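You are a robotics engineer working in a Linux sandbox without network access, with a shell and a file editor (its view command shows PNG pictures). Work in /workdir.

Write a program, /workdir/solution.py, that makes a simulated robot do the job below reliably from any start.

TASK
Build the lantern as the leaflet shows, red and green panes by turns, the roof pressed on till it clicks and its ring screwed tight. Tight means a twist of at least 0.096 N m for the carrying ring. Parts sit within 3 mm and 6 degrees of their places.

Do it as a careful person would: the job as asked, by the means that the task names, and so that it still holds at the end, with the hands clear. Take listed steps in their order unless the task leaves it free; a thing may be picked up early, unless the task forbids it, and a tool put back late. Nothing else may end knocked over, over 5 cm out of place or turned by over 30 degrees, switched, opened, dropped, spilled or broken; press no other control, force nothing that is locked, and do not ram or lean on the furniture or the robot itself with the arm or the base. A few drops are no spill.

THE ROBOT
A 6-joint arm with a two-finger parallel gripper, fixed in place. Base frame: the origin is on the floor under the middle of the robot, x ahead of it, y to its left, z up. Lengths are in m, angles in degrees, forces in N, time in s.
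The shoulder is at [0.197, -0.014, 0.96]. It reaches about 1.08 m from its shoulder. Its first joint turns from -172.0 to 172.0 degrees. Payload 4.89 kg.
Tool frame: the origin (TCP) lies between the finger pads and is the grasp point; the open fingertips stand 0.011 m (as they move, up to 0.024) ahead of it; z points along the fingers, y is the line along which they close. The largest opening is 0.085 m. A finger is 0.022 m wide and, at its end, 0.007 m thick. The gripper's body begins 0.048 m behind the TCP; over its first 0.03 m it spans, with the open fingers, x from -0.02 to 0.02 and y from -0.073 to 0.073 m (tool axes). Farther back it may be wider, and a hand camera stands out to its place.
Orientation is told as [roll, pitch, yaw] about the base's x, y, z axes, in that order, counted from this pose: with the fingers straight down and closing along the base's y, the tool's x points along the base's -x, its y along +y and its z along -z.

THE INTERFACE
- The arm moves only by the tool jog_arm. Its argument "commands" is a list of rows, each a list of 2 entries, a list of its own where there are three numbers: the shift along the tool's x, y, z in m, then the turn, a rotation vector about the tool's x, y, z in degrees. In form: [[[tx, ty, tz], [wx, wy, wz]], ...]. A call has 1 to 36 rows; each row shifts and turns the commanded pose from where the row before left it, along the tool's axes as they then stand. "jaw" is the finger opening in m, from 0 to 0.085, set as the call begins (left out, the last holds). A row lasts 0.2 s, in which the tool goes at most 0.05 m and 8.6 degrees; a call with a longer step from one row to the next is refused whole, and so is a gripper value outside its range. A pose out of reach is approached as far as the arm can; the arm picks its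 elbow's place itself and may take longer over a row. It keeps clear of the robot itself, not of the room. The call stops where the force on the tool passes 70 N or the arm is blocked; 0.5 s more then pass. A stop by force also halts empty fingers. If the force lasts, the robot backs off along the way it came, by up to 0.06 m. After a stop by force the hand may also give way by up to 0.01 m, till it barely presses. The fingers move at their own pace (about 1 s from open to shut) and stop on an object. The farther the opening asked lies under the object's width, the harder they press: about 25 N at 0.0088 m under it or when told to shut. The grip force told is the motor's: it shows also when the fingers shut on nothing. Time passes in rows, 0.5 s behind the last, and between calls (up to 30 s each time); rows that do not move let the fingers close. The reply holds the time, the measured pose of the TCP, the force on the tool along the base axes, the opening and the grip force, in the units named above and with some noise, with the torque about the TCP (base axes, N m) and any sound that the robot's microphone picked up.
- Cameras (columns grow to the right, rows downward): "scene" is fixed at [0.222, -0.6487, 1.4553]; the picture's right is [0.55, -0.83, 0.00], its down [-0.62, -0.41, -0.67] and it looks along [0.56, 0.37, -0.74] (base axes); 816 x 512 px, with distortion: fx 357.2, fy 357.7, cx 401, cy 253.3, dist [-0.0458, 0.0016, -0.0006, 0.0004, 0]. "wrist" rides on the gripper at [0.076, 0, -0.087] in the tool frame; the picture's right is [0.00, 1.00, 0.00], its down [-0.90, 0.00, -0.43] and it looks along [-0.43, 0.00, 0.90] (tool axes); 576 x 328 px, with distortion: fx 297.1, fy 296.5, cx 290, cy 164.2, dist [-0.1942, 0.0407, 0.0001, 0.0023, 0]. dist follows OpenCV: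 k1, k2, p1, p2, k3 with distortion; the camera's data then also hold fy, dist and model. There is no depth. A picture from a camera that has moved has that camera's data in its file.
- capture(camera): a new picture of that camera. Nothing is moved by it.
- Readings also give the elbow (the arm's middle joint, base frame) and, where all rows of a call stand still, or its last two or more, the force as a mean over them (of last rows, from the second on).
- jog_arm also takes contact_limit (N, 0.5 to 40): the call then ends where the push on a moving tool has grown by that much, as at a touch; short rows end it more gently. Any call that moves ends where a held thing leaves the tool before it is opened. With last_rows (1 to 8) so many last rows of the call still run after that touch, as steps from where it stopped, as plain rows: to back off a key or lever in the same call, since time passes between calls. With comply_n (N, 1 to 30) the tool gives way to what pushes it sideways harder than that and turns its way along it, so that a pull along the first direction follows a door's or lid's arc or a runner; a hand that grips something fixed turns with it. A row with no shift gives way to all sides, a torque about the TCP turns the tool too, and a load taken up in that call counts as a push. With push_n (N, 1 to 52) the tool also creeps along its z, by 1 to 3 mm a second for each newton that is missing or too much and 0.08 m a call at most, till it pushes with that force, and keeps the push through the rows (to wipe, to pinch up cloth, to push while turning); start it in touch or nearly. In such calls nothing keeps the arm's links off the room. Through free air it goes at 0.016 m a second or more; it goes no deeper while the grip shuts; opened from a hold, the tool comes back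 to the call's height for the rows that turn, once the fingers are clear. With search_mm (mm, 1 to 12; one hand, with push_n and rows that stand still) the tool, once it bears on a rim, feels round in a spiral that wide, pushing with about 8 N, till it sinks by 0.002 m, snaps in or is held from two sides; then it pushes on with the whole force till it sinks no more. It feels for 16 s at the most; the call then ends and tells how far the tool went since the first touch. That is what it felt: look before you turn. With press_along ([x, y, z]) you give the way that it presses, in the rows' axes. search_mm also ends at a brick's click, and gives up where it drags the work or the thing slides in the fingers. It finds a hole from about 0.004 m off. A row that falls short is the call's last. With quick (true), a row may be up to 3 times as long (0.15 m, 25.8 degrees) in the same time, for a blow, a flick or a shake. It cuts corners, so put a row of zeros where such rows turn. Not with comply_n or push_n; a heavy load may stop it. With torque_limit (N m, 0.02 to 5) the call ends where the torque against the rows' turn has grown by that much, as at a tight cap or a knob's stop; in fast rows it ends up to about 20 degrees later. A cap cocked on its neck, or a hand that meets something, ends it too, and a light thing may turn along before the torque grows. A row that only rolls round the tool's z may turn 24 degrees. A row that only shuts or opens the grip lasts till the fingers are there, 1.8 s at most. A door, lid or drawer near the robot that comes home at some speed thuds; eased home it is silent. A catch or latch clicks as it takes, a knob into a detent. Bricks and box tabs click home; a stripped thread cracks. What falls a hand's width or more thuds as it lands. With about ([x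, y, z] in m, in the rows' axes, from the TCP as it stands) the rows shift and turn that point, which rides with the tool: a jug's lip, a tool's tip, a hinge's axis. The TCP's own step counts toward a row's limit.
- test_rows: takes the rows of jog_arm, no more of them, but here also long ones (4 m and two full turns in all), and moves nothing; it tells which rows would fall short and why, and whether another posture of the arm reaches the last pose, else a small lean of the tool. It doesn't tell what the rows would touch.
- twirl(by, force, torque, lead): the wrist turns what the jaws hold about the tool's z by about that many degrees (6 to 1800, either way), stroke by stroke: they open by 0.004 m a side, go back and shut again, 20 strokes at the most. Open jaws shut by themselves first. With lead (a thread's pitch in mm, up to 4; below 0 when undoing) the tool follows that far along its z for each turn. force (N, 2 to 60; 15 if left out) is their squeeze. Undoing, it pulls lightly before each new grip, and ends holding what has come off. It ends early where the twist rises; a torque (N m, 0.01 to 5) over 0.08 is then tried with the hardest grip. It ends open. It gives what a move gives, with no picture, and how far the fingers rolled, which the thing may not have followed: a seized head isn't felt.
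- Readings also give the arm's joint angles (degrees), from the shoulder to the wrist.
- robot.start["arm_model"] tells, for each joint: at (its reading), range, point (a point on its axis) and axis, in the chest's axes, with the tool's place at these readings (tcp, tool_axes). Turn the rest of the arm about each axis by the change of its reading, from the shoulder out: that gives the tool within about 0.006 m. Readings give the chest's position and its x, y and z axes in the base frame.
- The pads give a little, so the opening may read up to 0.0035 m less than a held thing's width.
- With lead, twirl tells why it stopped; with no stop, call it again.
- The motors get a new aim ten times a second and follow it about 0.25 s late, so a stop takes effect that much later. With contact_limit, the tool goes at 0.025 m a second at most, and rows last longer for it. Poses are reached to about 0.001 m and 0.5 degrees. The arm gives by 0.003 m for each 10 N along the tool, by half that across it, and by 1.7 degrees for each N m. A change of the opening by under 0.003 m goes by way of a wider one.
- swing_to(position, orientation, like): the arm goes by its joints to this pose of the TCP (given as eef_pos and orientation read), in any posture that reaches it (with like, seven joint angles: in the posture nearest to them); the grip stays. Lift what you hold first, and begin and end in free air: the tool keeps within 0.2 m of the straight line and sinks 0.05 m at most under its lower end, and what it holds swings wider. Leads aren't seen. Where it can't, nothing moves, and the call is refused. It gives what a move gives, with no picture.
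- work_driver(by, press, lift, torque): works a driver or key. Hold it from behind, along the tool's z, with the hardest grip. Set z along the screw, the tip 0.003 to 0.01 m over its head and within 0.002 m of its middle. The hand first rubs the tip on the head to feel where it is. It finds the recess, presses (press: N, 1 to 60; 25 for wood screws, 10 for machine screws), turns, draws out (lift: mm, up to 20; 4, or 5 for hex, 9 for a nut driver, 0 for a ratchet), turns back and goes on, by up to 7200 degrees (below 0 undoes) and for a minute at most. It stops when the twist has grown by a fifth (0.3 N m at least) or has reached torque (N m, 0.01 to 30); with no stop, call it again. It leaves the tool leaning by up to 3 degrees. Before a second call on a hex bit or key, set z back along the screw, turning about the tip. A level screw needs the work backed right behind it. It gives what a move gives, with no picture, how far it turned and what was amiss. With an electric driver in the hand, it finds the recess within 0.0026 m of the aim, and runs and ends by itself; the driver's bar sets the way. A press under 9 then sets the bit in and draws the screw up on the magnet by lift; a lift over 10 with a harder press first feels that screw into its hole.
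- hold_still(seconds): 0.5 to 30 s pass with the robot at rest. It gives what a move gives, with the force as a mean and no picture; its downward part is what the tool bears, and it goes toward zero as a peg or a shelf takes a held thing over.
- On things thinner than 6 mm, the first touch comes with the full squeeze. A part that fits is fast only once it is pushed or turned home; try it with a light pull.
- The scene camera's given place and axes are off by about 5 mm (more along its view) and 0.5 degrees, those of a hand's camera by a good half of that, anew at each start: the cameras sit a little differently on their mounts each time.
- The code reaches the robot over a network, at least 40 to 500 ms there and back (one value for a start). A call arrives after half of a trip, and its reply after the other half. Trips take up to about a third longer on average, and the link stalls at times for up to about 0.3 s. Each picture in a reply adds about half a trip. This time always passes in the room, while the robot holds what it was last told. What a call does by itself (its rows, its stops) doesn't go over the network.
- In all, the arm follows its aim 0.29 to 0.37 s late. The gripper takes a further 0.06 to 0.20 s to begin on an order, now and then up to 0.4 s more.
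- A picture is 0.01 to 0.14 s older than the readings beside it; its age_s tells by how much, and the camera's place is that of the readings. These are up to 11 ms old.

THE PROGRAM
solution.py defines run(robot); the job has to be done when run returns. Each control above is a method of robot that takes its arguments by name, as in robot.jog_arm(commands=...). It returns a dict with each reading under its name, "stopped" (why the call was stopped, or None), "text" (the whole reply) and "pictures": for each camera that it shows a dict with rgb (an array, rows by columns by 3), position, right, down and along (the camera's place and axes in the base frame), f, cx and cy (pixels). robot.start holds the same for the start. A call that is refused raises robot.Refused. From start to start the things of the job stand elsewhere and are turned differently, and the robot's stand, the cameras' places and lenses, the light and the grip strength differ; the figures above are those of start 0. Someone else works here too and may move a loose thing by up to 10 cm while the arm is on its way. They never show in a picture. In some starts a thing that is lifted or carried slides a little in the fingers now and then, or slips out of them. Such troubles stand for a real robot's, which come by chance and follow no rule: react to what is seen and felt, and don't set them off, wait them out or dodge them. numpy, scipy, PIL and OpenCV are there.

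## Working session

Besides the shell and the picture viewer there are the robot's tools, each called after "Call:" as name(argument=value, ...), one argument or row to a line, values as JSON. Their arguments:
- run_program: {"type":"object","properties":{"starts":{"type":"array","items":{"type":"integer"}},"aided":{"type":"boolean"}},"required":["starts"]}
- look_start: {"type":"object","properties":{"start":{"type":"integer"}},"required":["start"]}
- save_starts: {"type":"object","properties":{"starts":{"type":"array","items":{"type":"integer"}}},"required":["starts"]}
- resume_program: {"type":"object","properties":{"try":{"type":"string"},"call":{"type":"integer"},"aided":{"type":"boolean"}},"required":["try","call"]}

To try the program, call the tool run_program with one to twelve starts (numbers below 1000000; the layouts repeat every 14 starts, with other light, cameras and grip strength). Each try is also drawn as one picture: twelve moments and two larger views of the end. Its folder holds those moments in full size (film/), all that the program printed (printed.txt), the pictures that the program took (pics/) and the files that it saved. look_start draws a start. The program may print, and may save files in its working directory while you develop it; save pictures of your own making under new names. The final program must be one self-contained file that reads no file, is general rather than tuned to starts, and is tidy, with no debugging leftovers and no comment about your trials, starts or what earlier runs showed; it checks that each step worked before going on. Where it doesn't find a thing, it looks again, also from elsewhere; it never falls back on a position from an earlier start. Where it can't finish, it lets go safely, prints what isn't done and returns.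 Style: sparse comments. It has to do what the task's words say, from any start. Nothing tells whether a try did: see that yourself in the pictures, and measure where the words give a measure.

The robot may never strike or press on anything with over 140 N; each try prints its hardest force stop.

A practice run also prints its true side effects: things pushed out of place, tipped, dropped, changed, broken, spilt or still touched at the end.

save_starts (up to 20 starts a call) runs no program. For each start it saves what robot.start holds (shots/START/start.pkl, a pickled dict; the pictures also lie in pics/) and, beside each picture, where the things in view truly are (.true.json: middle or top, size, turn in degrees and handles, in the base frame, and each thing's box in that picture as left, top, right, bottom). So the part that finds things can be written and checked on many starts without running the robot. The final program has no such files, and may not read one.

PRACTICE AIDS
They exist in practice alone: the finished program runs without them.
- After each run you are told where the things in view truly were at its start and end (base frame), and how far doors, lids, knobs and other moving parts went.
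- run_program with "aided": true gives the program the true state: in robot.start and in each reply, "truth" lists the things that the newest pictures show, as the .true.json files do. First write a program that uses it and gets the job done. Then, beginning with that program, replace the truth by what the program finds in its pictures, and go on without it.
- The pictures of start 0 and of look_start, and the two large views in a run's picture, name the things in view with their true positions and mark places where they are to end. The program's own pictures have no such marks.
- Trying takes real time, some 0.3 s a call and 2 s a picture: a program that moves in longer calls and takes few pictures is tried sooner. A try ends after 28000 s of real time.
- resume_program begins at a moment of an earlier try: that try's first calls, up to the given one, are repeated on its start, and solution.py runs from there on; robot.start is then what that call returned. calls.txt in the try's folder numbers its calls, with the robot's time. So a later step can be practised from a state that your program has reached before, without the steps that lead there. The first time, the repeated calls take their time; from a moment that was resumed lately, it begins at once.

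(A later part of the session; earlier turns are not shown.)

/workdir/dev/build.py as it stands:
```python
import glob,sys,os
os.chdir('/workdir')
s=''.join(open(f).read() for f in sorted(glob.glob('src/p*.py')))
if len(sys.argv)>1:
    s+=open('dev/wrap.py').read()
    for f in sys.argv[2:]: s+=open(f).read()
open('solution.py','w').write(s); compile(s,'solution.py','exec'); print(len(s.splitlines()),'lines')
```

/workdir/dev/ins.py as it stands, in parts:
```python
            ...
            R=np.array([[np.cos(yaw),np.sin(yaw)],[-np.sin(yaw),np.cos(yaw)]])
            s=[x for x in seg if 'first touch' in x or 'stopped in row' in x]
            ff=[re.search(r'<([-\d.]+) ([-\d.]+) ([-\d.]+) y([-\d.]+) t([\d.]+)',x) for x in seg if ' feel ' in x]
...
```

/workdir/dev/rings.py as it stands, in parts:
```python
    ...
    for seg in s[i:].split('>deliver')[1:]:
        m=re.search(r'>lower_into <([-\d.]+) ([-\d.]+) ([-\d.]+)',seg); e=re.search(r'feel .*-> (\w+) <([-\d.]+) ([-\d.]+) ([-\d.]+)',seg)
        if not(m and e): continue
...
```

Call:
run_program(
  starts=[0,1,3,5,6,9,11,12],
  aided=true,
)

```text
start 0: the program ran to its end; ended at 392 s after 175 calls; force stops 0; side effects: none; picture: runs/040_start0/film.png
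truly, at the start (base frame, m): lantern base middle [0.681, -0.349, 0.795], turned -113.0 degrees; red glass pane middle [0.841, -0.035, 0.779], turned -45.0 degrees; red glass pane middle [0.813, -0.064, 0.779], turned -45.0 degrees; green glass pane middle [0.785, -0.092, 0.779], turned -45.0 degrees; red glass pane middle [0.757, -0.12, 0.779], turned -45.0 degrees; green glass pane middle [0.728, -0.148, 0.779], turned -45.0 degrees; green glass pane middle [0.7, -0.177, 0.779], turned -45.0 degrees; pierced band middle [0.46, -0.417, 0.762], turned -45.0 degrees; pierced band middle [0.431, -0.445, 0.762], turned -45.0 degrees; pierced band middle [0.403, -0.474, 0.762], turned -45.0 degrees; pierced band middle [0.375, -0.502, 0.762], turned -45.0 degrees; pierced band middle [0.346, -0.53, 0.762], turned -45.0 degrees; pierced band middle [0.318, -0.559, 0.762], turned -45.0 degrees; candle cup middle [0.898, -0.125, 0.765], turned -2.0 degrees; tea light middle [0.859, -0.205, 0.748], turned -41.0 degrees; lantern roof middle [0.6, -0.54, 0.777], turned 127.0 degrees
truly, at the end (base frame, m): lantern base middle [0.681, -0.349, 0.795], turned -113.0 degrees; red glass pane middle [0.841, -0.035, 0.779], turned -45.0 degrees; red glass pane middle [0.813, -0.064, 0.779], turned -45.0 degrees; green glass pane middle [0.785, -0.092, 0.779], turned -45.0 degrees; red glass pane middle [0.757, -0.12, 0.779], turned -45.0 degrees; green glass pane middle [0.728, -0.148, 0.779], turned -45.0 degrees; green glass pane middle [0.7, -0.177, 0.779], turned -45.0 degrees; pierced band middle [0.46, -0.417, 0.762], turned -45.0 degrees; pierced band middle [0.431, -0.445, 0.762], turned -45.0 degrees; pierced band middle [0.403, -0.474, 0.762], turned -45.0 degrees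; pierced band middle [0.375, -0.502, 0.762], turned -45.0 degrees; pierced band middle [0.346, -0.53, 0.762], turned -45.0 degrees; pierced band middle [0.318, -0.559, 0.762], turned -45.0 degrees; candle cup middle [0.898, -0.125, 0.765], turned -2.0 degrees; tea light middle [0.859, -0.205, 0.748], turned -41.0 degrees; lantern roof middle [0.681, -0.349, 0.879], turned 127.0 degrees
Stopped: there is no way to grip the base. Not fitted: carrying ring.

start 1: the program ran to its end; ended at 428 s after 218 calls; force stops 0; side effects: none; picture: runs/040_start1/film.png
truly, at the start (base frame, m): lantern base middle [0.838, -0.272, 0.795], turned -133.0 degrees; red glass pane middle [0.983, 0.035, 0.779], turned -45.0 degrees; red glass pane middle [0.955, 0.007, 0.779], turned -45.0 degrees; green glass pane middle [0.926, -0.021, 0.779], turned -45.0 degrees; red glass pane middle [0.898, -0.05, 0.779], turned -45.0 degrees; green glass pane middle [0.87, -0.078, 0.779], turned -45.0 degrees; green glass pane middle [0.841, -0.106, 0.779], turned -45.0 degrees; pierced band middle [0.601, -0.346, 0.762], turned -45.0 degrees; pierced band middle [0.573, -0.375, 0.762], turned -45.0 degrees; pierced band middle [0.544, -0.403, 0.762], turned -45.0 degrees; pierced band middle [0.516, -0.431, 0.762], turned -45.0 degrees; pierced band middle [0.488, -0.46, 0.762], turned -45.0 degrees; pierced band middle [0.46, -0.488, 0.762], turned -45.0 degrees; candle cup middle [1.008, -0.034, 0.765], turned 44.0 degrees; tea light middle [1.064, -0.084, 0.748], turned -134.0 degrees; lantern roof middle [0.722, -0.455, 0.777], turned 28.0 degrees
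truly, at the end (base frame, m): lantern base middle [0.838, -0.272, 0.795], turned -133.0 degrees; red glass pane middle [0.983, 0.035, 0.779], turned -45.0 degrees; red glass pane middle [0.955, 0.007, 0.779], turned -45.0 degrees; green glass pane middle [0.926, -0.021, 0.779], turned -45.0 degrees; red glass pane middle [0.898, -0.05, 0.779], turned -45.0 degrees; green glass pane middle [0.87, -0.078, 0.779], turned -45.0 degrees; green glass pane middle [0.841, -0.106, 0.779], turned -45.0 degrees; pierced band middle [0.601, -0.346, 0.762], turned -45.0 degrees; pierced band middle [0.573, -0.375, 0.762], turned -45.0 degrees; pierced band middle [0.544, -0.403, 0.762], turned -45.0 degrees; candle cup middle [1.008, -0.034, 0.765], turned 44.0 degrees; tea light middle [1.064, -0.084, 0.748], turned -134.0 degrees; lantern roof middle [0.838, -0.272, 0.879], turned 48.0 degrees; carrying ring middle [0.839, -0.272, 0.933], turned -25.0 degrees

start 3: the program ran to its end; ended at 488 s after 251 calls; force stops 0; side effects: none; picture: runs/040_start3/film.png
truly, at the start (base frame, m): lantern base middle [0.867, -0.318, 0.795], turned 122.0 degrees; red glass pane middle [1.018, 0.0, 0.779], turned -45.0 degrees; red glass pane middle [0.99, -0.028, 0.779], turned -45.0 degrees; green glass pane middle [0.962, -0.057, 0.779], turned -45.0 degrees; red glass pane middle [0.933, -0.085, 0.779], turned -45.0 degrees; green glass pane middle [0.905, -0.113, 0.779], turned -45.0 degrees; green glass pane middle [0.877, -0.141, 0.779], turned -45.0 degrees; pierced band middle [0.636, -0.382, 0.762], turned -45.0 degrees; pierced band middle [0.608, -0.41, 0.762], turned -45.0 degrees; pierced band middle [0.58, -0.438, 0.762], turned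 -45.0 degrees; pierced band middle [0.552, -0.467, 0.762], turned -45.0 degrees; pierced band middle [0.523, -0.495, 0.762], turned -45.0 degrees; pierced band middle [0.495, -0.523, 0.762], turned -45.0 degrees; candle cup middle [1.119, -0.122, 0.765], turned 23.0 degrees; tea light middle [0.976, -0.178, 0.748], turned 123.0 degrees; lantern roof middle [0.729, -0.568, 0.777], turned -129.0 degrees
truly, at the end (base frame, m): lantern base middle [0.825, -0.289, 0.795], turned 61.0 degrees; red glass pane middle [1.018, 0.0, 0.779], turned -45.0 degrees; red glass pane middle [0.99, -0.028, 0.779], turned -45.0 degrees; green glass pane middle [0.962, -0.057, 0.779], turned -45.0 degrees; red glass pane middle [0.933, -0.085, 0.779], turned -45.0 degrees; green glass pane middle [0.905, -0.113, 0.779], turned -45.0 degrees; green glass pane middle [0.877, -0.141, 0.779], turned -45.0 degrees; pierced band middle [0.636, -0.382, 0.762], turned -45.0 degrees; pierced band middle [0.608, -0.41, 0.762], turned -45.0 degrees; pierced band middle [0.58, -0.438, 0.762], turned -45.0 degrees; pierced band middle [0.552, -0.467, 0.762], turned -45.0 degrees; pierced band middle [0.523, -0.495, 0.762], turned -45.0 degrees; pierced band middle [0.495, -0.523, 0.762], turned -45.0 degrees; candle cup middle [0.754, -0.423, 0.765], turned 83.0 degrees; tea light middle [0.976, -0.178, 0.748], turned 123.0 degrees; lantern roof middle [0.825, -0.289, 0.879], turned -119.0 degrees

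start 5: the program ran to its end; ended at 467 s after 226 calls; force stops 0; side effects: none; picture: runs/040_start5/film.png
truly, at the start (base frame, m): lantern base middle [0.874, -0.329, 0.795], turned 91.0 degrees; red glass pane middle [1.018, 0.071, 0.779], turned -45.0 degrees; red glass pane middle [0.99, 0.042, 0.779], turned -45.0 degrees; green glass pane middle [0.962, 0.014, 0.779], turned -45.0 degrees; red glass pane middle [0.933, -0.014, 0.779], turned -45.0 degrees; green glass pane middle [0.905, -0.042, 0.779], turned -45.0 degrees; green glass pane middle [0.877, -0.071, 0.779], turned -45.0 degrees; pierced band middle [0.636, -0.311, 0.762], turned -45.0 degrees; pierced band middle [0.608, -0.339, 0.762], turned -45.0 degrees; pierced band middle [0.58, -0.368, 0.762], turned -45.0 degrees; pierced band middle [0.552, -0.396, 0.762], turned -45.0 degrees; pierced band middle [0.523, -0.424, 0.762], turned -45.0 degrees; pierced band middle [0.495, -0.453, 0.762], turned -45.0 degrees; candle cup middle [0.796, -0.196, 0.765], turned -33.0 degrees; tea light middle [0.972, -0.116, 0.748], turned -51.0 degrees; lantern roof middle [0.735, -0.478, 0.777], turned 23.0 degrees
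truly, at the end (base frame, m): lantern base middle [0.813, -0.323, 0.795], turned 72.0 degrees; red glass pane middle [1.018, 0.071, 0.779], turned -45.0 degrees; red glass pane middle [0.99, 0.042, 0.779], turned -45.0 degrees; green glass pane middle [0.962, 0.014, 0.779], turned -45.0 degrees; red glass pane middle [0.933, -0.014, 0.779], turned -45.0 degrees; green glass pane middle [0.905, -0.042, 0.779], turned -45.0 degrees; green glass pane middle [0.877, -0.071, 0.779], turned -45.0 degrees; pierced band middle [0.636, -0.311, 0.762], turned -45.0 degrees; pierced band middle [0.608, -0.339, 0.762], turned -45.0 degrees; pierced band middle [0.58, -0.368, 0.762], turned -45.0 degrees; pierced band middle [0.552, -0.396, 0.762], turned -45.0 degrees; pierced band middle [0.523, -0.424, 0.762], turned -45.0 degrees; candle cup middle [0.788, -0.147, 0.765], turned -29.0 degrees; tea light middle [0.972, -0.116, 0.748], turned -51.0 degrees; lantern roof middle [0.813, -0.323, 0.879], turned 11.0 degrees; carrying ring middle [0.813, -0.323, 0.933], turned -22.0 degrees

start 6: the program ran to its end; ended at 443 s after 218 calls; force stops 0; side effects: none; picture: runs/040_start6/film.png
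truly, at the start (base frame, m): lantern base middle [0.763, -0.296, 0.795], turned -38.0 degrees; red glass pane middle [0.948, 0.0, 0.779], turned -45.0 degrees; red glass pane middle [0.919, -0.028, 0.779], turned -45.0 degrees; green glass pane middle [0.891, -0.057, 0.779], turned -45.0 degrees; red glass pane middle [0.863, -0.085, 0.779], turned -45.0 degrees; green glass pane middle [0.834, -0.113, 0.779], turned -45.0 degrees; green glass pane middle [0.806, -0.141, 0.779], turned -45.0 degrees; pierced band middle [0.566, -0.382, 0.762], turned -45.0 degrees; pierced band middle [0.537, -0.41, 0.762], turned -45.0 degrees; pierced band middle [0.509, -0.438, 0.762], turned -45.0 degrees; pierced band middle [0.481, -0.467, 0.762], turned -45.0 degrees; pierced band middle [0.453, -0.495, 0.762], turned -45.0 degrees; pierced band middle [0.424, -0.523, 0.762], turned -45.0 degrees; candle cup middle [0.981, -0.288, 0.765], turned -101.0 degrees; tea light middle [0.967, -0.182, 0.748], turned 154.0 degrees; lantern roof middle [0.618, -0.559, 0.777], turned 113.0 degrees
truly, at the end (base frame, m): lantern base middle [0.763, -0.296, 0.795], turned -38.0 degrees; red glass pane middle [0.948, 0.0, 0.779], turned -45.0 degrees; red glass pane middle [0.919, -0.028, 0.779], turned -45.0 degrees; green glass pane middle [0.891, -0.057, 0.779], turned -45.0 degrees; red glass pane middle [0.863, -0.085, 0.779], turned -45.0 degrees; green glass pane middle [0.834, -0.113, 0.779], turned -45.0 degrees; green glass pane middle [0.806, -0.141, 0.779], turned -45.0 degrees; pierced band middle [0.566, -0.382, 0.762], turned -45.0 degrees; pierced band middle [0.537, -0.41, 0.762], turned -45.0 degrees; pierced band middle [0.509, -0.438, 0.762], turned -45.0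 degrees; pierced band middle [0.481, -0.467, 0.762], turned -45.0 degrees; candle cup middle [0.981, -0.288, 0.765], turned -101.0 degrees; tea light middle [0.967, -0.182, 0.748], turned 154.0 degrees; lantern roof middle [0.763, -0.296, 0.879], turned 142.0 degrees; carrying ring middle [0.763, -0.296, 0.933], turned -21.0 degrees; leaflet middle [0.968, -0.578, 0.873], turned -130.0 degrees

start 9: the program ran to its end; ended at 383 s after 198 calls; force stops 0; side effects: none; picture: runs/040_start9/film.png
truly, at the start (base frame, m): lantern base middle [0.748, -0.218, 0.795], turned 151.0 degrees; red glass pane middle [1.018, 0.071, 0.779], turned -45.0 degrees; red glass pane middle [0.99, 0.042, 0.779], turned -45.0 degrees; green glass pane middle [0.962, 0.014, 0.779], turned -45.0 degrees; red glass pane middle [0.933, -0.014, 0.779], turned -45.0 degrees; green glass pane middle [0.905, -0.042, 0.779], turned -45.0 degrees; green glass pane middle [0.877, -0.071, 0.779], turned -45.0 degrees; pierced band middle [0.636, -0.311, 0.762], turned -45.0 degrees; pierced band middle [0.608, -0.339, 0.762], turned -45.0 degrees; pierced band middle [0.58, -0.368, 0.762], turned -45.0 degrees; pierced band middle [0.552, -0.396, 0.762], turned -45.0 degrees; pierced band middle [0.523, -0.424, 0.762], turned -45.0 degrees; pierced band middle [0.495, -0.453, 0.762], turned -45.0 degrees; candle cup middle [0.896, -0.425, 0.765], turned -104.0 degrees; tea light middle [0.911, -0.247, 0.748], turned 19.0 degrees; lantern roof middle [0.711, -0.488, 0.777], turned -150.0 degrees
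truly, at the end (base frame, m): lantern base middle [0.748, -0.218, 0.795], turned 151.0 degrees; red glass pane middle [1.018, 0.071, 0.779], turned -45.0 degrees; red glass pane middle [0.99, 0.042, 0.779], turned -45.0 degrees; green glass pane middle [0.962, 0.014, 0.779], turned -45.0 degrees; red glass pane middle [0.933, -0.014, 0.779], turned -45.0 degrees; green glass pane middle [0.905, -0.042, 0.779], turned -45.0 degrees; green glass pane middle [0.877, -0.071, 0.779], turned -45.0 degrees; pierced band middle [0.636, -0.311, 0.762], turned -45.0 degrees; pierced band middle [0.608, -0.339, 0.762], turned -45.0 degrees; pierced band middle [0.58, -0.368, 0.762], turned -45.0 degrees; pierced band middle [0.552, -0.396, 0.762], turned -45.0 degrees; pierced band middle [0.523, -0.424, 0.762], turned -45.0 degrees; pierced band middle [0.495, -0.453, 0.762], turned -45.0 degrees; candle cup middle [0.896, -0.425, 0.765], turned -104.0 degrees; tea light middle [0.911, -0.247, 0.748], turned 19.0 degrees; lantern roof middle [0.748, -0.218, 0.879], turned -150.0 degrees

start 11: the program ran to its end; ended at 466 s after 210 calls; force stops 0; side effects: none; picture: runs/040_start11/film.png
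truly, at the start (base frame, m): lantern base middle [0.807, -0.208, 0.795], turned 92.0 degrees; red glass pane middle [0.912, 0.106, 0.779], turned -45.0 degrees; red glass pane middle [0.884, 0.078, 0.779], turned -45.0 degrees; green glass pane middle [0.856, 0.049, 0.779], turned -45.0 degrees; red glass pane middle [0.827, 0.021, 0.779], turned -45.0 degrees; green glass pane middle [0.799, -0.007, 0.779], turned -45.0 degrees; green glass pane middle [0.771, -0.035, 0.779], turned -45.0 degrees; pierced band middle [0.53, -0.276, 0.762], turned -45.0 degrees; pierced band middle [0.502, -0.304, 0.762], turned -45.0 degrees; pierced band middle [0.474, -0.332, 0.762], turned -45.0 degrees; pierced band middle [0.445, -0.361, 0.762], turned -45.0 degrees; pierced band middle [0.417, -0.389, 0.762], turned -45.0 degrees; pierced band middle [0.389, -0.417, 0.762], turned -45.0 degrees; candle cup middle [0.659, -0.392, 0.765], turned -144.0 degrees; tea light middle [1.037, 0.06, 0.748], turned 75.0 degrees; lantern roof middle [0.634, -0.598, 0.777], turned 60.0 degrees
truly, at the end (base frame, m): lantern base middle [0.807, -0.208, 0.795], turned 92.0 degrees; red glass pane middle [0.912, 0.106, 0.779], turned -45.0 degrees; red glass pane middle [0.884, 0.078, 0.779], turned -45.0 degrees; green glass pane middle [0.856, 0.049, 0.779], turned -45.0 degrees; red glass pane middle [0.827, 0.021, 0.779], turned -45.0 degrees; green glass pane middle [0.799, -0.007, 0.779], turned -45.0 degrees; green glass pane middle [0.771, -0.035, 0.779], turned -45.0 degrees; pierced band middle [0.53, -0.276, 0.762], turned -45.0 degrees; pierced band middle [0.502, -0.304, 0.762], turned -45.0 degrees; candle cup middle [0.659, -0.392, 0.765], turned -144.0 degrees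; tea light middle [1.037, 0.06, 0.748], turned 75.0 degrees; lantern roof middle [0.807, -0.208, 0.879], turned 92.0 degrees; carrying ring middle [0.806, -0.208, 0.933], turned 157.0 degrees; leaflet middle [0.966, -0.384, 0.873], turned -132.0 degrees

start 12: the program ran to its end; ended at 418 s after 213 calls; force stops 0; side effects: none; picture: runs/040_start12/film.png
truly, at the start (base frame, m): lantern base middle [0.75, -0.146, 0.795], turned 3.0 degrees; red glass pane middle [1.018, 0.071, 0.779], turned -45.0 degrees; red glass pane middle [0.99, 0.042, 0.779], turned -45.0 degrees; green glass pane middle [0.962, 0.014, 0.779], turned -45.0 degrees; red glass pane middle [0.933, -0.014, 0.779], turned -45.0 degrees; green glass pane middle [0.905, -0.042, 0.779], turned -45.0 degrees; green glass pane middle [0.877, -0.071, 0.779], turned -45.0 degrees; pierced band middle [0.636, -0.311, 0.762], turned -45.0 degrees; pierced band middle [0.608, -0.339, 0.762], turned -45.0 degrees; pierced band middle [0.58, -0.368, 0.762], turned -45.0 degrees; pierced band middle [0.552, -0.396, 0.762], turned -45.0 degrees; pierced band middle [0.523, -0.424, 0.762], turned -45.0 degrees; pierced band middle [0.495, -0.453, 0.762], turned -45.0 degrees; candle cup middle [0.929, -0.266, 0.765], turned 127.0 degrees; tea light middle [0.95, -0.158, 0.748], turned -144.0 degrees; lantern roof middle [0.693, -0.456, 0.777], turned 123.0 degrees
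truly, at the end (base frame, m): lantern base middle [0.75, -0.146, 0.795], turned 3.0 degrees; red glass pane middle [1.018, 0.071, 0.779], turned -45.0 degrees; red glass pane middle [0.99, 0.042, 0.779], turned -45.0 degrees; green glass pane middle [0.962, 0.014, 0.779], turned -45.0 degrees; red glass pane middle [0.933, -0.014, 0.779], turned -45.0 degrees; green glass pane middle [0.905, -0.042, 0.779], turned -45.0 degrees; green glass pane middle [0.877, -0.071, 0.779], turned -45.0 degrees; pierced band middle [0.636, -0.311, 0.762], turned -45.0 degrees; pierced band middle [0.608, -0.339, 0.762], turned -45.0 degrees; pierced band middle [0.58, -0.368, 0.762], turned -45.0 degrees; pierced band middle [0.552, -0.396, 0.762], turned -45.0 degrees; pierced band middle [0.523, -0.424, 0.762], turned -45.0 degrees; pierced band middle [0.495, -0.453, 0.762], turned -45.0 degrees; candle cup middle [0.929, -0.266, 0.765], turned 127.0 degrees; tea light middle [0.95, -0.158, 0.748], turned -144.0 degrees; lantern roof middle [0.75, -0.146, 0.879], turned 123.0 degrees
```

```bash
cd /workdir && for s in 0 1 3 5 6 9 11 12; do echo "=== $s"; awk '/DROP slide/{f=1} f' runs/040_start$s/log.txt | grep -E "DROP|hold ring|ring_holds|\*\*|tighten|!|>find|TRUTH carry.*tilt [1-9]|feel.* 9[4-9][0-9]\.[0-9] y" | sed -E 's/ t0\.[0-9]>/>/g; s/feel .*->/feel/; s/  */ /g; s/#[0-9]+ //; s/([0-9]\.[0-9])[0-9]+/\1/g; s/stopped in row//; s/<[-0-9.]+ [-0-9.]+ ([0-9.]+) y[-0-9.]+[^>]*>/z\1/' | cut -c1-70 | tr '\n' ';' | cut -c1-1300; echo; done
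```

```text
=== 0
 87.4 DROP slide 9.7; 94.1 hold ring 8.5; 146.8 hold ring 0.2; 149.0 DROP off stud; 155.4 feel True z956.8 F[ 0.2 -0.2 0.1]; 155.4 >ring_holds ; 160.1 ring_holds -> False ; 165.0 **  22: the held thing left the tool {'heard': 'thud'} z907.3 w; 165.0 !set_down Lost it slipped out of the fingers; 169.9 !sight Lost it isn't where it stood; 169.9 !grip Lost it isn't where it stood; 169.9 >find ring@z739.6; 226.5 >find ring@z751.0; 307.2 ** {'heard': 'thud'} z986.5 w0.1; 307.2 !deliver Lost it slipped out of the fingers; 308.7 >find ring@z945.2; 351.6 **  4: the held thing left the tool {} z773.6 w0.0; 353.2 >find ring@z755.9; 376.4 !drag_base Trouble there is no way to grip the base; 376.4 !install Trouble there is no way to grip the base;

=== 1
 103.3 DROP slide 12.4; 110.0 hold ring 12.4; 166.6 hold ring 0.7; 169.2 DROP off stud; 174.9 feel True z957.0 F[ 1.1 -0.5 0.3]; 174.9 >ring_holds ; 179.9 ring_holds -> False ; 228.0 DROP slide 13.4; 234.6 hold ring 0; 238.2 ** {'heard': 'pop'} z964.8 w5.6; 252.4 feel True z960.0 F[0.7 0.6 0.9]; 261.1 ** {'heard': 'snap'} z917.1 w25.8; 360.0 **  2: the held thing left the tool {} z948.9 w9.6; 393.2 **  16: the torque grew by the amount asked {} z948.4 w9.1; 393.2 >tighten ; 422.9 tighten -> True ;

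=== 3
 215.4 DROP slide 13.7; 221.7 hold ring 13.4; 271.2 hold ring 1.7; 273.6 DROP off stud; 278.7 feel True z956.8 F[1.1 0.7 0.3]; 278.7 >ring_holds ; 283.2 ring_holds -> False ; 332.3 DROP slide 13.8; 338.3 hold ring 0; 352.8 feel True z964.0 F[-0.6 -3. -0.4]; 352.8 >ring_holds ; 356.3 feel True z963.4 F[-0.5 -3.2 0.2]; 356.3 ring_holds -> True ; 476.6 **  16: the torque grew by the amount asked {} z949.0 w8.2; 476.6 >tighten ; 483.9 tighten -> True ;

=== 5
 159.2 DROP slide 8.4; 165.0 hold ring 6.9; 217.9 hold ring 0.8; 220.8 DROP off stud; 226.7 feel True z956.6 F[ 0. -0.2 -0.4]; 226.7 >ring_holds ; 231.8 ring_holds -> False ; 281.8 DROP slide 8.5; 287.6 hold ring 0; 297.2 feel True z958.9 F[0.4 1.4 0. ]; 297.2 >ring_holds ; 301.1 feel True z958.7 F[ 0. 0.2 -0.6]; 301.1 ring_holds -> True ; 436.8 **  15: the torque grew by the amount asked {} z948.2 w8.8; 436.8 >tighten ; 461.7 tighten -> True ;

=== 6
 91.0 DROP slide 12.8; 98.4 hold ring 11.8; 149.4 hold ring 1.0; 151.7 DROP off stud; 159.8 feel True z957.0 F[ 0. -0.3 -0.2]; 159.8 >ring_holds ; 164.2 ring_holds -> False ; 207.3 DROP slide 11.8; 210.8 **  8: the held thing left the tool {} z972.7 w0.0; 210.8 !deliver Lost it slipped out of the fingers; 214.4 !sight Lost it isn't where it stood; 214.4 !grip Lost it isn't where it stood; 214.4 >find ring@z739.9; 301.4 hold ring 1.0; 309.9 feel True z955.2 F[-0.3 0. 0.3]; 425.6 **  14: the torque grew by the amount asked {} z948.4 w8.2; 425.6 >tighten ; 438.8 tighten -> True ;

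=== 9
 91.0 DROP slide 7.7; 96.9 hold ring 8.0; 149.2 hold ring 0.8; 151.4 DROP off stud; 162.6 feel True z956.7 F[1. 0.2 0.5]; 162.6 >ring_holds ; 167.4 ring_holds -> False ; 214.6 DROP slide 12.0; 220.5 hold ring 0; 225.1 ** {'heard': 'pop'} z964.0 w5.5; 226.3 feel True z963.7 F[ 0.4 0.2 -0.7]; 235.0 ** {'heard': 'snap'} z918.5 w25.5; 371.0 **  15: the torque grew by the amount asked {} z949.5 w8.2; 371.0 >tighten ; 378.5 tighten -> True ;

=== 11
 146.9 DROP slide 11.4; 153.7 hold ring 10.9; 213.1 hold ring 1.6; 216.2 DROP off stud; 224.0 feel True z956.8 F[-0.9 -0.2 0. ]; 224.0 >ring_holds ; 229.4 ring_holds -> False ; 282.9 DROP slide 11.9; 289.6 hold ring 0; 299.7 feel True z961.8 F[ 1.9 2.4 -0.6]; 299.7 >ring_holds ; 302.3 feel False z961.6 F[2. 3.9 2.7]; 302.3 ring_holds -> True ; 434.3 **  15: the torque grew by the amount asked {} z948.2 w8.7; 434.3 >tighten ; 460.8 tighten -> True ;

=== 12
 107.0 DROP slide 9.7; 113.2 hold ring 9.3; 168.1 hold ring 1.1; 170.5 DROP off stud; 177.1 feel True z956.7 F[ 0.5 -0.1 0.6]; 177.1 >ring_holds ; 182.1 ring_holds -> False ; 230.3 DROP slide 11.1; 236.7 hold ring 0; 242.4 ** {'heard': 'pop'} z963.6 w5.6; 250.0 feel True z963.2 F[ 0.3 -0.7 -1.3]; 258.6 ** {'heard': 'snap'} z916.7 w25.6; 391.4 **  16: the torque grew by the amount asked {} z948.8 w8.7; 391.4 >tighten ; 413.4 tighten -> True ;
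```

```bash
cd /workdir && python3 dev/build.py dev && tail -25 runs/040_start0/log.txt | cut -c1-160; grep "TRUTH carry" runs/040_start0/log.txt | cut -c1-120
```

```text
1861 lines
 328.2 #156    snap 35
 328.2 #156    locate ring@<620.3 -416.5 945.2 y-42.5 t0.2>,(.,.,.,.) -> (0.49,<622.9 -409.0 751.3 y64.0 t79.0>) 
 328.2 #156    rest ring@<620.3 -416.5 945.2 y-42.5 t0.2>,<622.9 -409.0 751.3 y64.0 t79.0> -> None ring@<622.9 -409.0 751.0 y64.0 t79.0> mid[ 601.65 -398.58  74
 328.2 #156  >grip ring@<622.9 -409.0 751.0 y64.0 t79.0>,True
 345.1 #159    settle <583.5 -393.5 787.5 y13.5 t25.9> -> None miss[-0.46  0.11 -0.61]
 347.4 #160    feel [ 0.44 -0.01 -0.9 ],((22,3)),5 -> False <593.0 -393.7 767.7 y13.5 t25.9> F[-1.1 -0.4 -0.3]
 348.5 #161    settle <593.2 -393.7 766.2 y13.5 t25.9> -> None miss[ 0.46 -0.14 -0.49]
 350.4 #162    grip  -> 33.80 
 350.4 #162   close_on (<593.2 -393.7 767.7 y13.5 t25.9>,53.00,35.00,False) -> True 
 351.6 #163  ** stopped in row 4: the held thing left the tool {} <592.7 -393.1 773.6 y13.3 t25.8> w0.0
 351.6 #163  >recover ring@<622.9 -409.0 751.0 y64.0 t79.0>,[ 680.49 -348.75  912.04]
 353.2 #164   let_go  -> None F[ 0.07  0.14 -0.11]
 353.2 #164   >find ring@<623.4 -408.3 755.9 y63.4 t79.0>
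 362.0 #167    snap 36
 366.6 #169    snap 37
 371.7 #171    snap 38
 376.4 #173    snap 39
 376.4 #173    locate ring@<623.4 -408.3 755.9 y63.4 t79.0>,(.,.,.,.) -> (0.57,<625.6 -409.1 751.6 y63.5 t79.0>) 
 376.4 #173    rest ring@<623.4 -408.3 755.9 y63.4 t79.0>,<625.6 -409.1 751.6 y63.5 t79.0> -> None ring@<625.6 -409.1 751.0 y63.5 t79.0> mid[ 604.36 -398.6   74
 376.4 #173  choose_site ..,cup@<896.4 -123.7 739.6 y0.0 t0.0>,tea@<857.2 -204.0 739.6 y0.0 t0.0> -> .. 
 376.4 #173  >drag_base [ 705.65 -339.08]
 376.4 #173  !drag_base Trouble there is no way to grip the base
 376.4 #173 !install Trouble there is no way to grip the base
 376.4 #173 >give_up 
 392.4 #175 END real 203 s, cpu 37 mount [0.35 1.22 3.54]
```

Call:
run_program(
  starts=[148,149,150,151,152,153,154,155,156,157,158,159],
)

```text
start 148: the program ran to its end; ended at 833 s after 438 calls; force stops 0; side effects: none; picture: runs/041_start148/film.png
truly, at the start (base frame, m): lantern base middle [0.758, -0.332, 0.795], turned -63.0 degrees; red glass pane middle [0.912, -0.035, 0.779], turned -45.0 degrees; red glass pane middle [0.884, -0.064, 0.779], turned -45.0 degrees; green glass pane middle [0.856, -0.092, 0.779], turned -45.0 degrees; red glass pane middle [0.827, -0.12, 0.779], turned -45.0 degrees; green glass pane middle [0.799, -0.148, 0.779], turned -45.0 degrees; green glass pane middle [0.771, -0.177, 0.779], turned -45.0 degrees; pierced band middle [0.53, -0.417, 0.762], turned -45.0 degrees; pierced band middle [0.502, -0.445, 0.762], turned -45.0 degrees; pierced band middle [0.474, -0.474, 0.762], turned -45.0 degrees; pierced band middle [0.445, -0.502, 0.762], turned -45.0 degrees; pierced band middle [0.417, -0.53, 0.762], turned -45.0 degrees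; pierced band middle [0.389, -0.559, 0.762], turned -45.0 degrees; candle cup middle [0.914, -0.24, 0.765], turned 131.0 degrees; tea light middle [0.682, -0.23, 0.748], turned 138.0 degrees; lantern roof middle [0.65, -0.507, 0.777], turned -71.0 degrees
truly, at the end (base frame, m): lantern base middle [0.758, -0.332, 0.795], turned -63.0 degrees; red glass pane middle [0.729, -0.376, 0.789], turned -33.0 degrees; green glass pane middle [0.705, -0.328, 0.789], turned -93.0 degrees; pierced band middle [0.704, -0.329, 0.834], turned -93.0 degrees; pierced band middle [0.728, -0.376, 0.834], turned -33.0 degrees; lantern roof middle [0.758, -0.332, 0.879], turned -63.0 degrees; carrying ring middle [0.758, -0.332, 0.933], turned 152.0 degrees; leaflet middle [0.91, -0.632, 0.873], turned -140.0 degrees

start 149: the program ran to its end; ended at 895 s after 528 calls; force stops 0; side effects: none; picture: runs/041_start149/film.png
truly, at the start (base frame, m): lantern base middle [0.748, -0.218, 0.795], turned 151.0 degrees; red glass pane middle [1.018, 0.071, 0.779], turned -45.0 degrees; red glass pane middle [0.99, 0.042, 0.779], turned -45.0 degrees; green glass pane middle [0.962, 0.014, 0.779], turned -45.0 degrees; red glass pane middle [0.933, -0.014, 0.779], turned -45.0 degrees; green glass pane middle [0.905, -0.042, 0.779], turned -45.0 degrees; green glass pane middle [0.877, -0.071, 0.779], turned -45.0 degrees; pierced band middle [0.636, -0.311, 0.762], turned -45.0 degrees; pierced band middle [0.608, -0.339, 0.762], turned -45.0 degrees; pierced band middle [0.58, -0.368, 0.762], turned -45.0 degrees; pierced band middle [0.552, -0.396, 0.762], turned -45.0 degrees; pierced band middle [0.523, -0.424, 0.762], turned -45.0 degrees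; pierced band middle [0.495, -0.453, 0.762], turned -45.0 degrees; candle cup middle [0.896, -0.425, 0.765], turned -104.0 degrees; tea light middle [0.911, -0.247, 0.748], turned 19.0 degrees; lantern roof middle [0.711, -0.488, 0.777], turned -150.0 degrees
truly, at the end (base frame, m): lantern base middle [0.748, -0.218, 0.795], turned 151.0 degrees; red glass pane middle [0.701, -0.192, 0.789], turned 61.0 degrees; green glass pane middle [0.748, -0.164, 0.789], turned 1.0 degrees; pierced band middle [0.701, -0.191, 0.834], turned 61.0 degrees; pierced band middle [0.747, -0.164, 0.834], turned 1.0 degrees; lantern roof middle [0.748, -0.218, 0.879], turned -149.0 degrees; carrying ring middle [0.748, -0.218, 0.933], turned -22.0 degrees

start 150: the program ran to its end; ended at 777 s after 446 calls; force stops 0; side effects: none; picture: runs/041_start150/film.png
truly, at the start (base frame, m): lantern base middle [0.618, -0.238, 0.795], turned -33.0 degrees; red glass pane middle [0.841, -0.035, 0.779], turned -45.0 degrees; red glass pane middle [0.813, -0.064, 0.779], turned -45.0 degrees; green glass pane middle [0.785, -0.092, 0.779], turned -45.0 degrees; red glass pane middle [0.757, -0.12, 0.779], turned -45.0 degrees; green glass pane middle [0.728, -0.148, 0.779], turned -45.0 degrees; green glass pane middle [0.7, -0.177, 0.779], turned -45.0 degrees; pierced band middle [0.46, -0.417, 0.762], turned -45.0 degrees; pierced band middle [0.431, -0.445, 0.762], turned -45.0 degrees; pierced band middle [0.403, -0.474, 0.762], turned -45.0 degrees; pierced band middle [0.375, -0.502, 0.762], turned -45.0 degrees; pierced band middle [0.346, -0.53, 0.762], turned -45.0 degrees; pierced band middle [0.318, -0.559, 0.762], turned -45.0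 degrees; candle cup middle [0.883, -0.182, 0.765], turned 113.0 degrees; tea light middle [0.802, 0.014, 0.748], turned -141.0 degrees; lantern roof middle [0.598, -0.537, 0.777], turned 167.0 degrees
truly, at the end (base frame, m): lantern base middle [0.601, -0.261, 0.795], turned -31.0 degrees; red glass pane middle [0.554, -0.233, 0.789], turned -121.0 degrees; red glass pane middle [0.647, -0.235, 0.789], turned -61.0 degrees; green glass pane middle [0.601, -0.208, 0.789], turned -2.0 degrees; pierced band middle [0.601, -0.208, 0.834], turned -1.0 degrees; pierced band middle [0.555, -0.233, 0.834], turned -121.0 degrees; lantern roof middle [0.601, -0.261, 0.879], turned 149.0 degrees; carrying ring middle [0.601, -0.262, 0.933], turned -32.0 degrees

start 151: the program ran to its end; ended at 803 s after 473 calls; force stops 0; side effects: none; picture: runs/041_start151/film.png
truly, at the start (base frame, m): lantern base middle [0.807, -0.208, 0.795], turned 92.0 degrees; red glass pane middle [0.912, 0.106, 0.779], turned -45.0 degrees; red glass pane middle [0.884, 0.078, 0.779], turned -45.0 degrees; green glass pane middle [0.856, 0.049, 0.779], turned -45.0 degrees; red glass pane middle [0.827, 0.021, 0.779], turned -45.0 degrees; green glass pane middle [0.799, -0.007, 0.779], turned -45.0 degrees; green glass pane middle [0.771, -0.035, 0.779], turned -45.0 degrees; pierced band middle [0.53, -0.276, 0.762], turned -45.0 degrees; pierced band middle [0.502, -0.304, 0.762], turned -45.0 degrees; pierced band middle [0.474, -0.332, 0.762], turned -45.0 degrees; pierced band middle [0.445, -0.361, 0.762], turned -45.0 degrees; pierced band middle [0.417, -0.389, 0.762], turned -45.0 degrees; pierced band middle [0.389, -0.417, 0.762],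 turned -45.0 degrees; candle cup middle [0.659, -0.392, 0.765], turned -144.0 degrees; tea light middle [1.037, 0.06, 0.748], turned 75.0 degrees; lantern roof middle [0.634, -0.598, 0.777], turned 60.0 degrees
truly, at the end (base frame, m): lantern base middle [0.807, -0.208, 0.795], turned 92.0 degrees; red glass pane middle [0.759, -0.183, 0.789], turned 62.0 degrees; green glass pane middle [0.762, -0.237, 0.789], turned -58.0 degrees; green glass pane middle [0.805, -0.154, 0.789], turned 2.0 degrees; pierced band middle [0.804, -0.154, 0.834], turned 2.0 degrees; pierced band middle [0.759, -0.183, 0.834], turned 62.0 degrees; lantern roof middle [0.807, -0.208, 0.879], turned 92.0 degrees; carrying ring middle [0.806, -0.208, 0.933], turned 157.0 degrees; leaflet middle [0.966, -0.384, 0.873], turned -132.0 degrees

start 152: the program ran to its end; ended at 801 s after 429 calls; force stops 0; side effects: none; picture: runs/041_start152/film.png
truly, at the start (base frame, m): lantern base middle [0.75, -0.146, 0.795], turned 3.0 degrees; red glass pane middle [1.018, 0.071, 0.779], turned -45.0 degrees; red glass pane middle [0.99, 0.042, 0.779], turned -45.0 degrees; green glass pane middle [0.962, 0.014, 0.779], turned -45.0 degrees; red glass pane middle [0.933, -0.014, 0.779], turned -45.0 degrees; green glass pane middle [0.905, -0.042, 0.779], turned -45.0 degrees; green glass pane middle [0.877, -0.071, 0.779], turned -45.0 degrees; pierced band middle [0.636, -0.311, 0.762], turned -45.0 degrees; pierced band middle [0.608, -0.339, 0.762], turned -45.0 degrees; pierced band middle [0.58, -0.368, 0.762], turned -45.0 degrees; pierced band middle [0.552, -0.396, 0.762], turned -45.0 degrees; pierced band middle [0.523, -0.424, 0.762], turned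 -45.0 degrees; pierced band middle [0.495, -0.453, 0.762], turned -45.0 degrees; candle cup middle [0.929, -0.266, 0.765], turned 127.0 degrees; tea light middle [0.95, -0.158, 0.748], turned -144.0 degrees; lantern roof middle [0.693, -0.456, 0.777], turned 123.0 degrees
truly, at the end (base frame, m): lantern base middle [0.75, -0.146, 0.795], turned 3.0 degrees; red glass pane middle [0.726, -0.195, 0.789], turned -27.0 degrees; green glass pane middle [0.779, -0.191, 0.789], turned 33.0 degrees; green glass pane middle [0.696, -0.149, 0.789], turned -87.0 degrees; pierced band middle [0.725, -0.194, 0.834], turned -27.0 degrees; lantern roof middle [0.75, -0.146, 0.879], turned 123.0 degrees; carrying ring middle [0.75, -0.146, 0.933], turned -19.0 degrees

start 153: the program ran to its end; ended at 773 s after 436 calls; force stops 0; side effects: none; picture: runs/041_start153/film.png
truly, at the start (base frame, m): lantern base middle [0.765, -0.3, 0.795], turned 117.0 degrees; red glass pane middle [0.912, 0.035, 0.779], turned -45.0 degrees; red glass pane middle [0.884, 0.007, 0.779], turned -45.0 degrees; green glass pane middle [0.856, -0.021, 0.779], turned -45.0 degrees; red glass pane middle [0.827, -0.05, 0.779], turned -45.0 degrees; green glass pane middle [0.799, -0.078, 0.779], turned -45.0 degrees; green glass pane middle [0.771, -0.106, 0.779], turned -45.0 degrees; pierced band middle [0.53, -0.346, 0.762], turned -45.0 degrees; pierced band middle [0.502, -0.375, 0.762], turned -45.0 degrees; pierced band middle [0.474, -0.403, 0.762], turned -45.0 degrees; pierced band middle [0.445, -0.431, 0.762], turned -45.0 degrees; pierced band middle [0.417, -0.46, 0.762], turned -45.0 degrees; pierced band middle [0.389, -0.488, 0.762],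 turned -45.0 degrees; candle cup middle [0.91, -0.163, 0.765], turned -86.0 degrees; tea light middle [1.013, 0.057, 0.748], turned 161.0 degrees; lantern roof middle [0.582, -0.582, 0.777], turned 4.0 degrees
truly, at the end (base frame, m): lantern base middle [0.765, -0.3, 0.795], turned 116.0 degrees; red glass pane middle [0.741, -0.251, 0.789], turned 26.0 degrees; green glass pane middle [0.711, -0.297, 0.789], turned -94.0 degrees; green glass pane middle [0.794, -0.255, 0.789], turned -34.0 degrees; pierced band middle [0.741, -0.252, 0.834], turned 26.0 degrees; pierced band middle [0.712, -0.296, 0.834], turned -94.0 degrees; lantern roof middle [0.765, -0.3, 0.879], turned -4.0 degrees; carrying ring middle [0.765, -0.3, 0.933], turned 154.0 degrees; leaflet middle [0.942, -0.612, 0.873], turned -131.0 degrees

start 154: the program ran to its end; ended at 790 s after 478 calls; force stops 0; side effects: none; picture: runs/041_start154/film.png
truly, at the start (base frame, m): lantern base middle [0.681, -0.349, 0.795], turned -113.0 degrees; red glass pane middle [0.841, -0.035, 0.779], turned -45.0 degrees; red glass pane middle [0.813, -0.064, 0.779], turned -45.0 degrees; green glass pane middle [0.785, -0.092, 0.779], turned -45.0 degrees; red glass pane middle [0.757, -0.12, 0.779], turned -45.0 degrees; green glass pane middle [0.728, -0.148, 0.779], turned -45.0 degrees; green glass pane middle [0.7, -0.177, 0.779], turned -45.0 degrees; pierced band middle [0.46, -0.417, 0.762], turned -45.0 degrees; pierced band middle [0.431, -0.445, 0.762], turned -45.0 degrees; pierced band middle [0.403, -0.474, 0.762], turned -45.0 degrees; pierced band middle [0.375, -0.502, 0.762], turned -45.0 degrees; pierced band middle [0.346, -0.53, 0.762],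 turned -45.0 degrees; pierced band middle [0.318, -0.559, 0.762], turned -45.0 degrees; candle cup middle [0.898, -0.125, 0.765], turned -2.0 degrees; tea light middle [0.859, -0.205, 0.748], turned -41.0 degrees; lantern roof middle [0.6, -0.54, 0.777], turned 127.0 degrees
truly, at the end (base frame, m): lantern base middle [0.681, -0.349, 0.795], turned -113.0 degrees; red glass pane middle [0.66, -0.398, 0.789], turned -23.0 degrees; green glass pane middle [0.628, -0.355, 0.789], turned -83.0 degrees; pierced band middle [0.628, -0.356, 0.834], turned -83.0 degrees; pierced band middle [0.66, -0.399, 0.834], turned -23.0 degrees; lantern roof middle [0.681, -0.349, 0.879], turned 127.0 degrees; carrying ring middle [0.681, -0.348, 0.933], turned 85.0 degrees; leaflet middle [0.868, -0.701, 0.873], turned -139.0 degrees

start 155: the program ran to its end; ended at 867 s after 473 calls; force stops 0; side effects: none; picture: runs/041_start155/film.png
truly, at the start (base frame, m): lantern base middle [0.838, -0.272, 0.795], turned -133.0 degrees; red glass pane middle [0.983, 0.035, 0.779], turned -45.0 degrees; red glass pane middle [0.955, 0.007, 0.779], turned -45.0 degrees; green glass pane middle [0.926, -0.021, 0.779], turned -45.0 degrees; red glass pane middle [0.898, -0.05, 0.779], turned -45.0 degrees; green glass pane middle [0.87, -0.078, 0.779], turned -45.0 degrees; green glass pane middle [0.841, -0.106, 0.779], turned -45.0 degrees; pierced band middle [0.601, -0.346, 0.762], turned -45.0 degrees; pierced band middle [0.573, -0.375, 0.762], turned -45.0 degrees; pierced band middle [0.544, -0.403, 0.762], turned -45.0 degrees; pierced band middle [0.516, -0.431, 0.762], turned -45.0 degrees; pierced band middle [0.488, -0.46, 0.762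], turned -45.0 degrees; pierced band middle [0.46, -0.488, 0.762], turned -45.0 degrees; candle cup middle [1.008, -0.034, 0.765], turned 44.0 degrees; tea light middle [1.064, -0.084, 0.748], turned -134.0 degrees; lantern roof middle [0.722, -0.455, 0.777], turned 28.0 degrees
truly, at the end (base frame, m): lantern base middle [0.838, -0.272, 0.795], turned -133.0 degrees; red glass pane middle [0.786, -0.26, 0.789], turned -103.0 degrees; red glass pane middle [0.875, -0.233, 0.789], turned -43.0 degrees; green glass pane middle [0.822, -0.221, 0.789], turned 18.0 degrees; pierced band middle [0.822, -0.221, 0.834], turned 17.0 degrees; pierced band middle [0.786, -0.26, 0.834], turned -103.0 degrees; lantern roof middle [0.838, -0.272, 0.879], turned 47.0 degrees; carrying ring middle [0.839, -0.272, 0.933], turned -24.0 degrees

start 156: the program ran to its end; ended at 932 s after 548 calls; force stops 0; side effects: none; picture: runs/041_start156/film.png
truly, at the start (base frame, m): lantern base middle [0.99, -0.31, 0.795], turned 56.0 degrees; red glass pane middle [0.983, -0.035, 0.779], turned -45.0 degrees; red glass pane middle [0.955, -0.064, 0.779], turned -45.0 degrees; green glass pane middle [0.926, -0.092, 0.779], turned -45.0 degrees; red glass pane middle [0.898, -0.12, 0.779], turned -45.0 degrees; green glass pane middle [0.87, -0.149, 0.779], turned -45.0 degrees; green glass pane middle [0.841, -0.177, 0.779], turned -45.0 degrees; pierced band middle [0.601, -0.417, 0.762], turned -45.0 degrees; pierced band middle [0.573, -0.445, 0.762], turned -45.0 degrees; pierced band middle [0.544, -0.474, 0.762], turned -45.0 degrees; pierced band middle [0.516, -0.502, 0.762], turned -45.0 degrees; pierced band middle [0.488, -0.53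, 0.762], turned -45.0 degrees; pierced band middle [0.46, -0.559, 0.762], turned -45.0 degrees; candle cup middle [0.83, -0.519, 0.765], turned 117.0 degrees; tea light middle [0.833, -0.386, 0.748], turned -167.0 degrees; lantern roof middle [0.66, -0.639, 0.777], turned 98.0 degrees
truly, at the end (base frame, m): lantern base middle [0.801, -0.328, 0.795], turned 22.0 degrees; red glass pane middle [0.759, -0.296, 0.789], turned 52.0 degrees; green glass pane middle [0.809, -0.275, 0.789], turned -8.0 degrees; pierced band middle [0.759, -0.296, 0.834], turned 52.0 degrees; pierced band middle [0.809, -0.275, 0.834], turned -8.0 degrees; lantern roof middle [0.801, -0.328, 0.879], turned 82.0 degrees; carrying ring middle [0.801, -0.328, 0.933], turned 148.0 degrees

start 157: the program ran to its end; ended at 1336 s after 650 calls; force stops 0; side effects: none; picture: runs/041_start157/film.png
truly, at the start (base frame, m): lantern base middle [0.867, -0.318, 0.795], turned 122.0 degrees; red glass pane middle [1.018, 0.0, 0.779], turned -45.0 degrees; red glass pane middle [0.99, -0.028, 0.779], turned -45.0 degrees; green glass pane middle [0.962, -0.057, 0.779], turned -45.0 degrees; red glass pane middle [0.933, -0.085, 0.779], turned -45.0 degrees; green glass pane middle [0.905, -0.113, 0.779], turned -45.0 degrees; green glass pane middle [0.877, -0.141, 0.779], turned -45.0 degrees; pierced band middle [0.636, -0.382, 0.762], turned -45.0 degrees; pierced band middle [0.608, -0.41, 0.762], turned -45.0 degrees; pierced band middle [0.58, -0.438, 0.762], turned -45.0 degrees; pierced band middle [0.552, -0.467, 0.762], turned -45.0 degrees; pierced band middle [0.523, -0.495, 0.762], turned -45.0 degrees; pierced band middle [0.495, -0.523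, 0.762], turned -45.0 degrees; candle cup middle [1.119, -0.122, 0.765], turned 23.0 degrees; tea light middle [0.976, -0.178, 0.748], turned 123.0 degrees; lantern roof middle [0.729, -0.568, 0.777], turned -129.0 degrees
truly, at the end (base frame, m): lantern base middle [0.823, -0.295, 0.795], turned 59.0 degrees; red glass pane middle [0.795, -0.34, 0.789], turned -31.0 degrees; green glass pane middle [0.769, -0.294, 0.789], turned -91.0 degrees; pierced band middle [0.795, -0.341, 0.834], turned -31.0 degrees; pierced band middle [0.769, -0.294, 0.834], turned -91.0 degrees; lantern roof middle [0.823, -0.295, 0.879], turned -121.0 degrees; carrying ring middle [0.823, -0.295, 0.933], turned -23.0 degrees; leaflet middle [1.15, -0.526, 0.873], turned -124.0 degrees

start 158: the program ran to its end; ended at 953 s after 200 calls; force stops 0; side effects: none; picture: runs/041_start158/film.png
truly, at the start (base frame, m): lantern base middle [0.834, -0.338, 0.795], turned 50.0 degrees; red glass pane middle [0.877, 0.0, 0.779], turned -45.0 degrees; red glass pane middle [0.849, -0.028, 0.779], turned -45.0 degrees; green glass pane middle [0.82, -0.057, 0.779], turned -45.0 degrees; red glass pane middle [0.792, -0.085, 0.779], turned -45.0 degrees; green glass pane middle [0.764, -0.113, 0.779], turned -45.0 degrees; green glass pane middle [0.735, -0.141, 0.779], turned -45.0 degrees; pierced band middle [0.495, -0.382, 0.762], turned -45.0 degrees; pierced band middle [0.467, -0.41, 0.762], turned -45.0 degrees; pierced band middle [0.438, -0.438, 0.762], turned -45.0 degrees; pierced band middle [0.41, -0.467, 0.762], turned -45.0 degrees; pierced band middle [0.382, -0.495, 0.762], turned -45.0 degrees; pierced band middle [0.354, -0.523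, 0.762], turned -45.0 degrees; candle cup middle [0.909, -0.077, 0.765], turned 53.0 degrees; tea light middle [0.508, -0.242, 0.748], turned -136.0 degrees; lantern roof middle [0.582, -0.639, 0.777], turned -68.0 degrees
truly, at the end (base frame, m): lantern base middle [0.809, -0.315, 0.795], turned 47.0 degrees; red glass pane middle [0.877, 0.0, 0.779], turned -45.0 degrees; red glass pane middle [0.838, -0.022, 0.779], turned -45.0 degrees; green glass pane middle [0.82, -0.057, 0.779], turned -45.0 degrees; red glass pane middle [0.792, -0.085, 0.779], turned -45.0 degrees; green glass pane middle [0.764, -0.113, 0.779], turned -45.0 degrees; green glass pane middle [0.735, -0.141, 0.779], turned -45.0 degrees; candle cup middle [0.884, -0.062, 0.766], turned 73.0 degrees; tea light middle [0.508, -0.242, 0.748], turned -136.0 degrees
Stopped: could not fit the candle cup. Not fitted: candle cup, tea light, red pane, red pane, red pane, green pane, green pane, green pane, pierced band, pierced band, pierced band, pierced band, pierced band, pierced band, roof, carrying ring.

start 159: the program ran to its end; ended at 944 s after 540 calls; force stops 0; side effects: none; picture: runs/041_start159/film.png
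truly, at the start (base frame, m): lantern base middle [0.874, -0.329, 0.795], turned 91.0 degrees; red glass pane middle [1.018, 0.071, 0.779], turned -45.0 degrees; red glass pane middle [0.99, 0.042, 0.779], turned -45.0 degrees; green glass pane middle [0.962, 0.014, 0.779], turned -45.0 degrees; red glass pane middle [0.933, -0.014, 0.779], turned -45.0 degrees; green glass pane middle [0.905, -0.042, 0.779], turned -45.0 degrees; green glass pane middle [0.877, -0.071, 0.779], turned -45.0 degrees; pierced band middle [0.636, -0.311, 0.762], turned -45.0 degrees; pierced band middle [0.608, -0.339, 0.762], turned -45.0 degrees; pierced band middle [0.58, -0.368, 0.762], turned -45.0 degrees; pierced band middle [0.552, -0.396, 0.762], turned -45.0 degrees; pierced band middle [0.523, -0.424, 0.762], turned -45.0 degrees; pierced band middle [0.495, -0.453, 0.762], turned -45.0 degrees; candle cup middle [0.796, -0.196, 0.765], turned -33.0 degrees; tea light middle [0.972, -0.116, 0.748], turned -51.0 degrees; lantern roof middle [0.735, -0.478, 0.777], turned 23.0 degrees
truly, at the end (base frame, m): lantern base middle [0.81, -0.321, 0.795], turned 72.0 degrees; red glass pane middle [0.773, -0.282, 0.789], turned 42.0 degrees; green glass pane middle [0.758, -0.333, 0.789], turned -78.0 degrees; green glass pane middle [0.826, -0.27, 0.789], turned -18.0 degrees; pierced band middle [0.774, -0.281, 0.834], turned 42.0 degrees; pierced band middle [0.825, -0.27, 0.834], turned -18.0 degrees; lantern roof middle [0.81, -0.321, 0.879], turned 12.0 degrees; carrying ring middle [0.81, -0.321, 0.933], turned -48.0 degrees; leaflet middle [1.105, -0.521, 0.873], turned -133.0 degrees
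```

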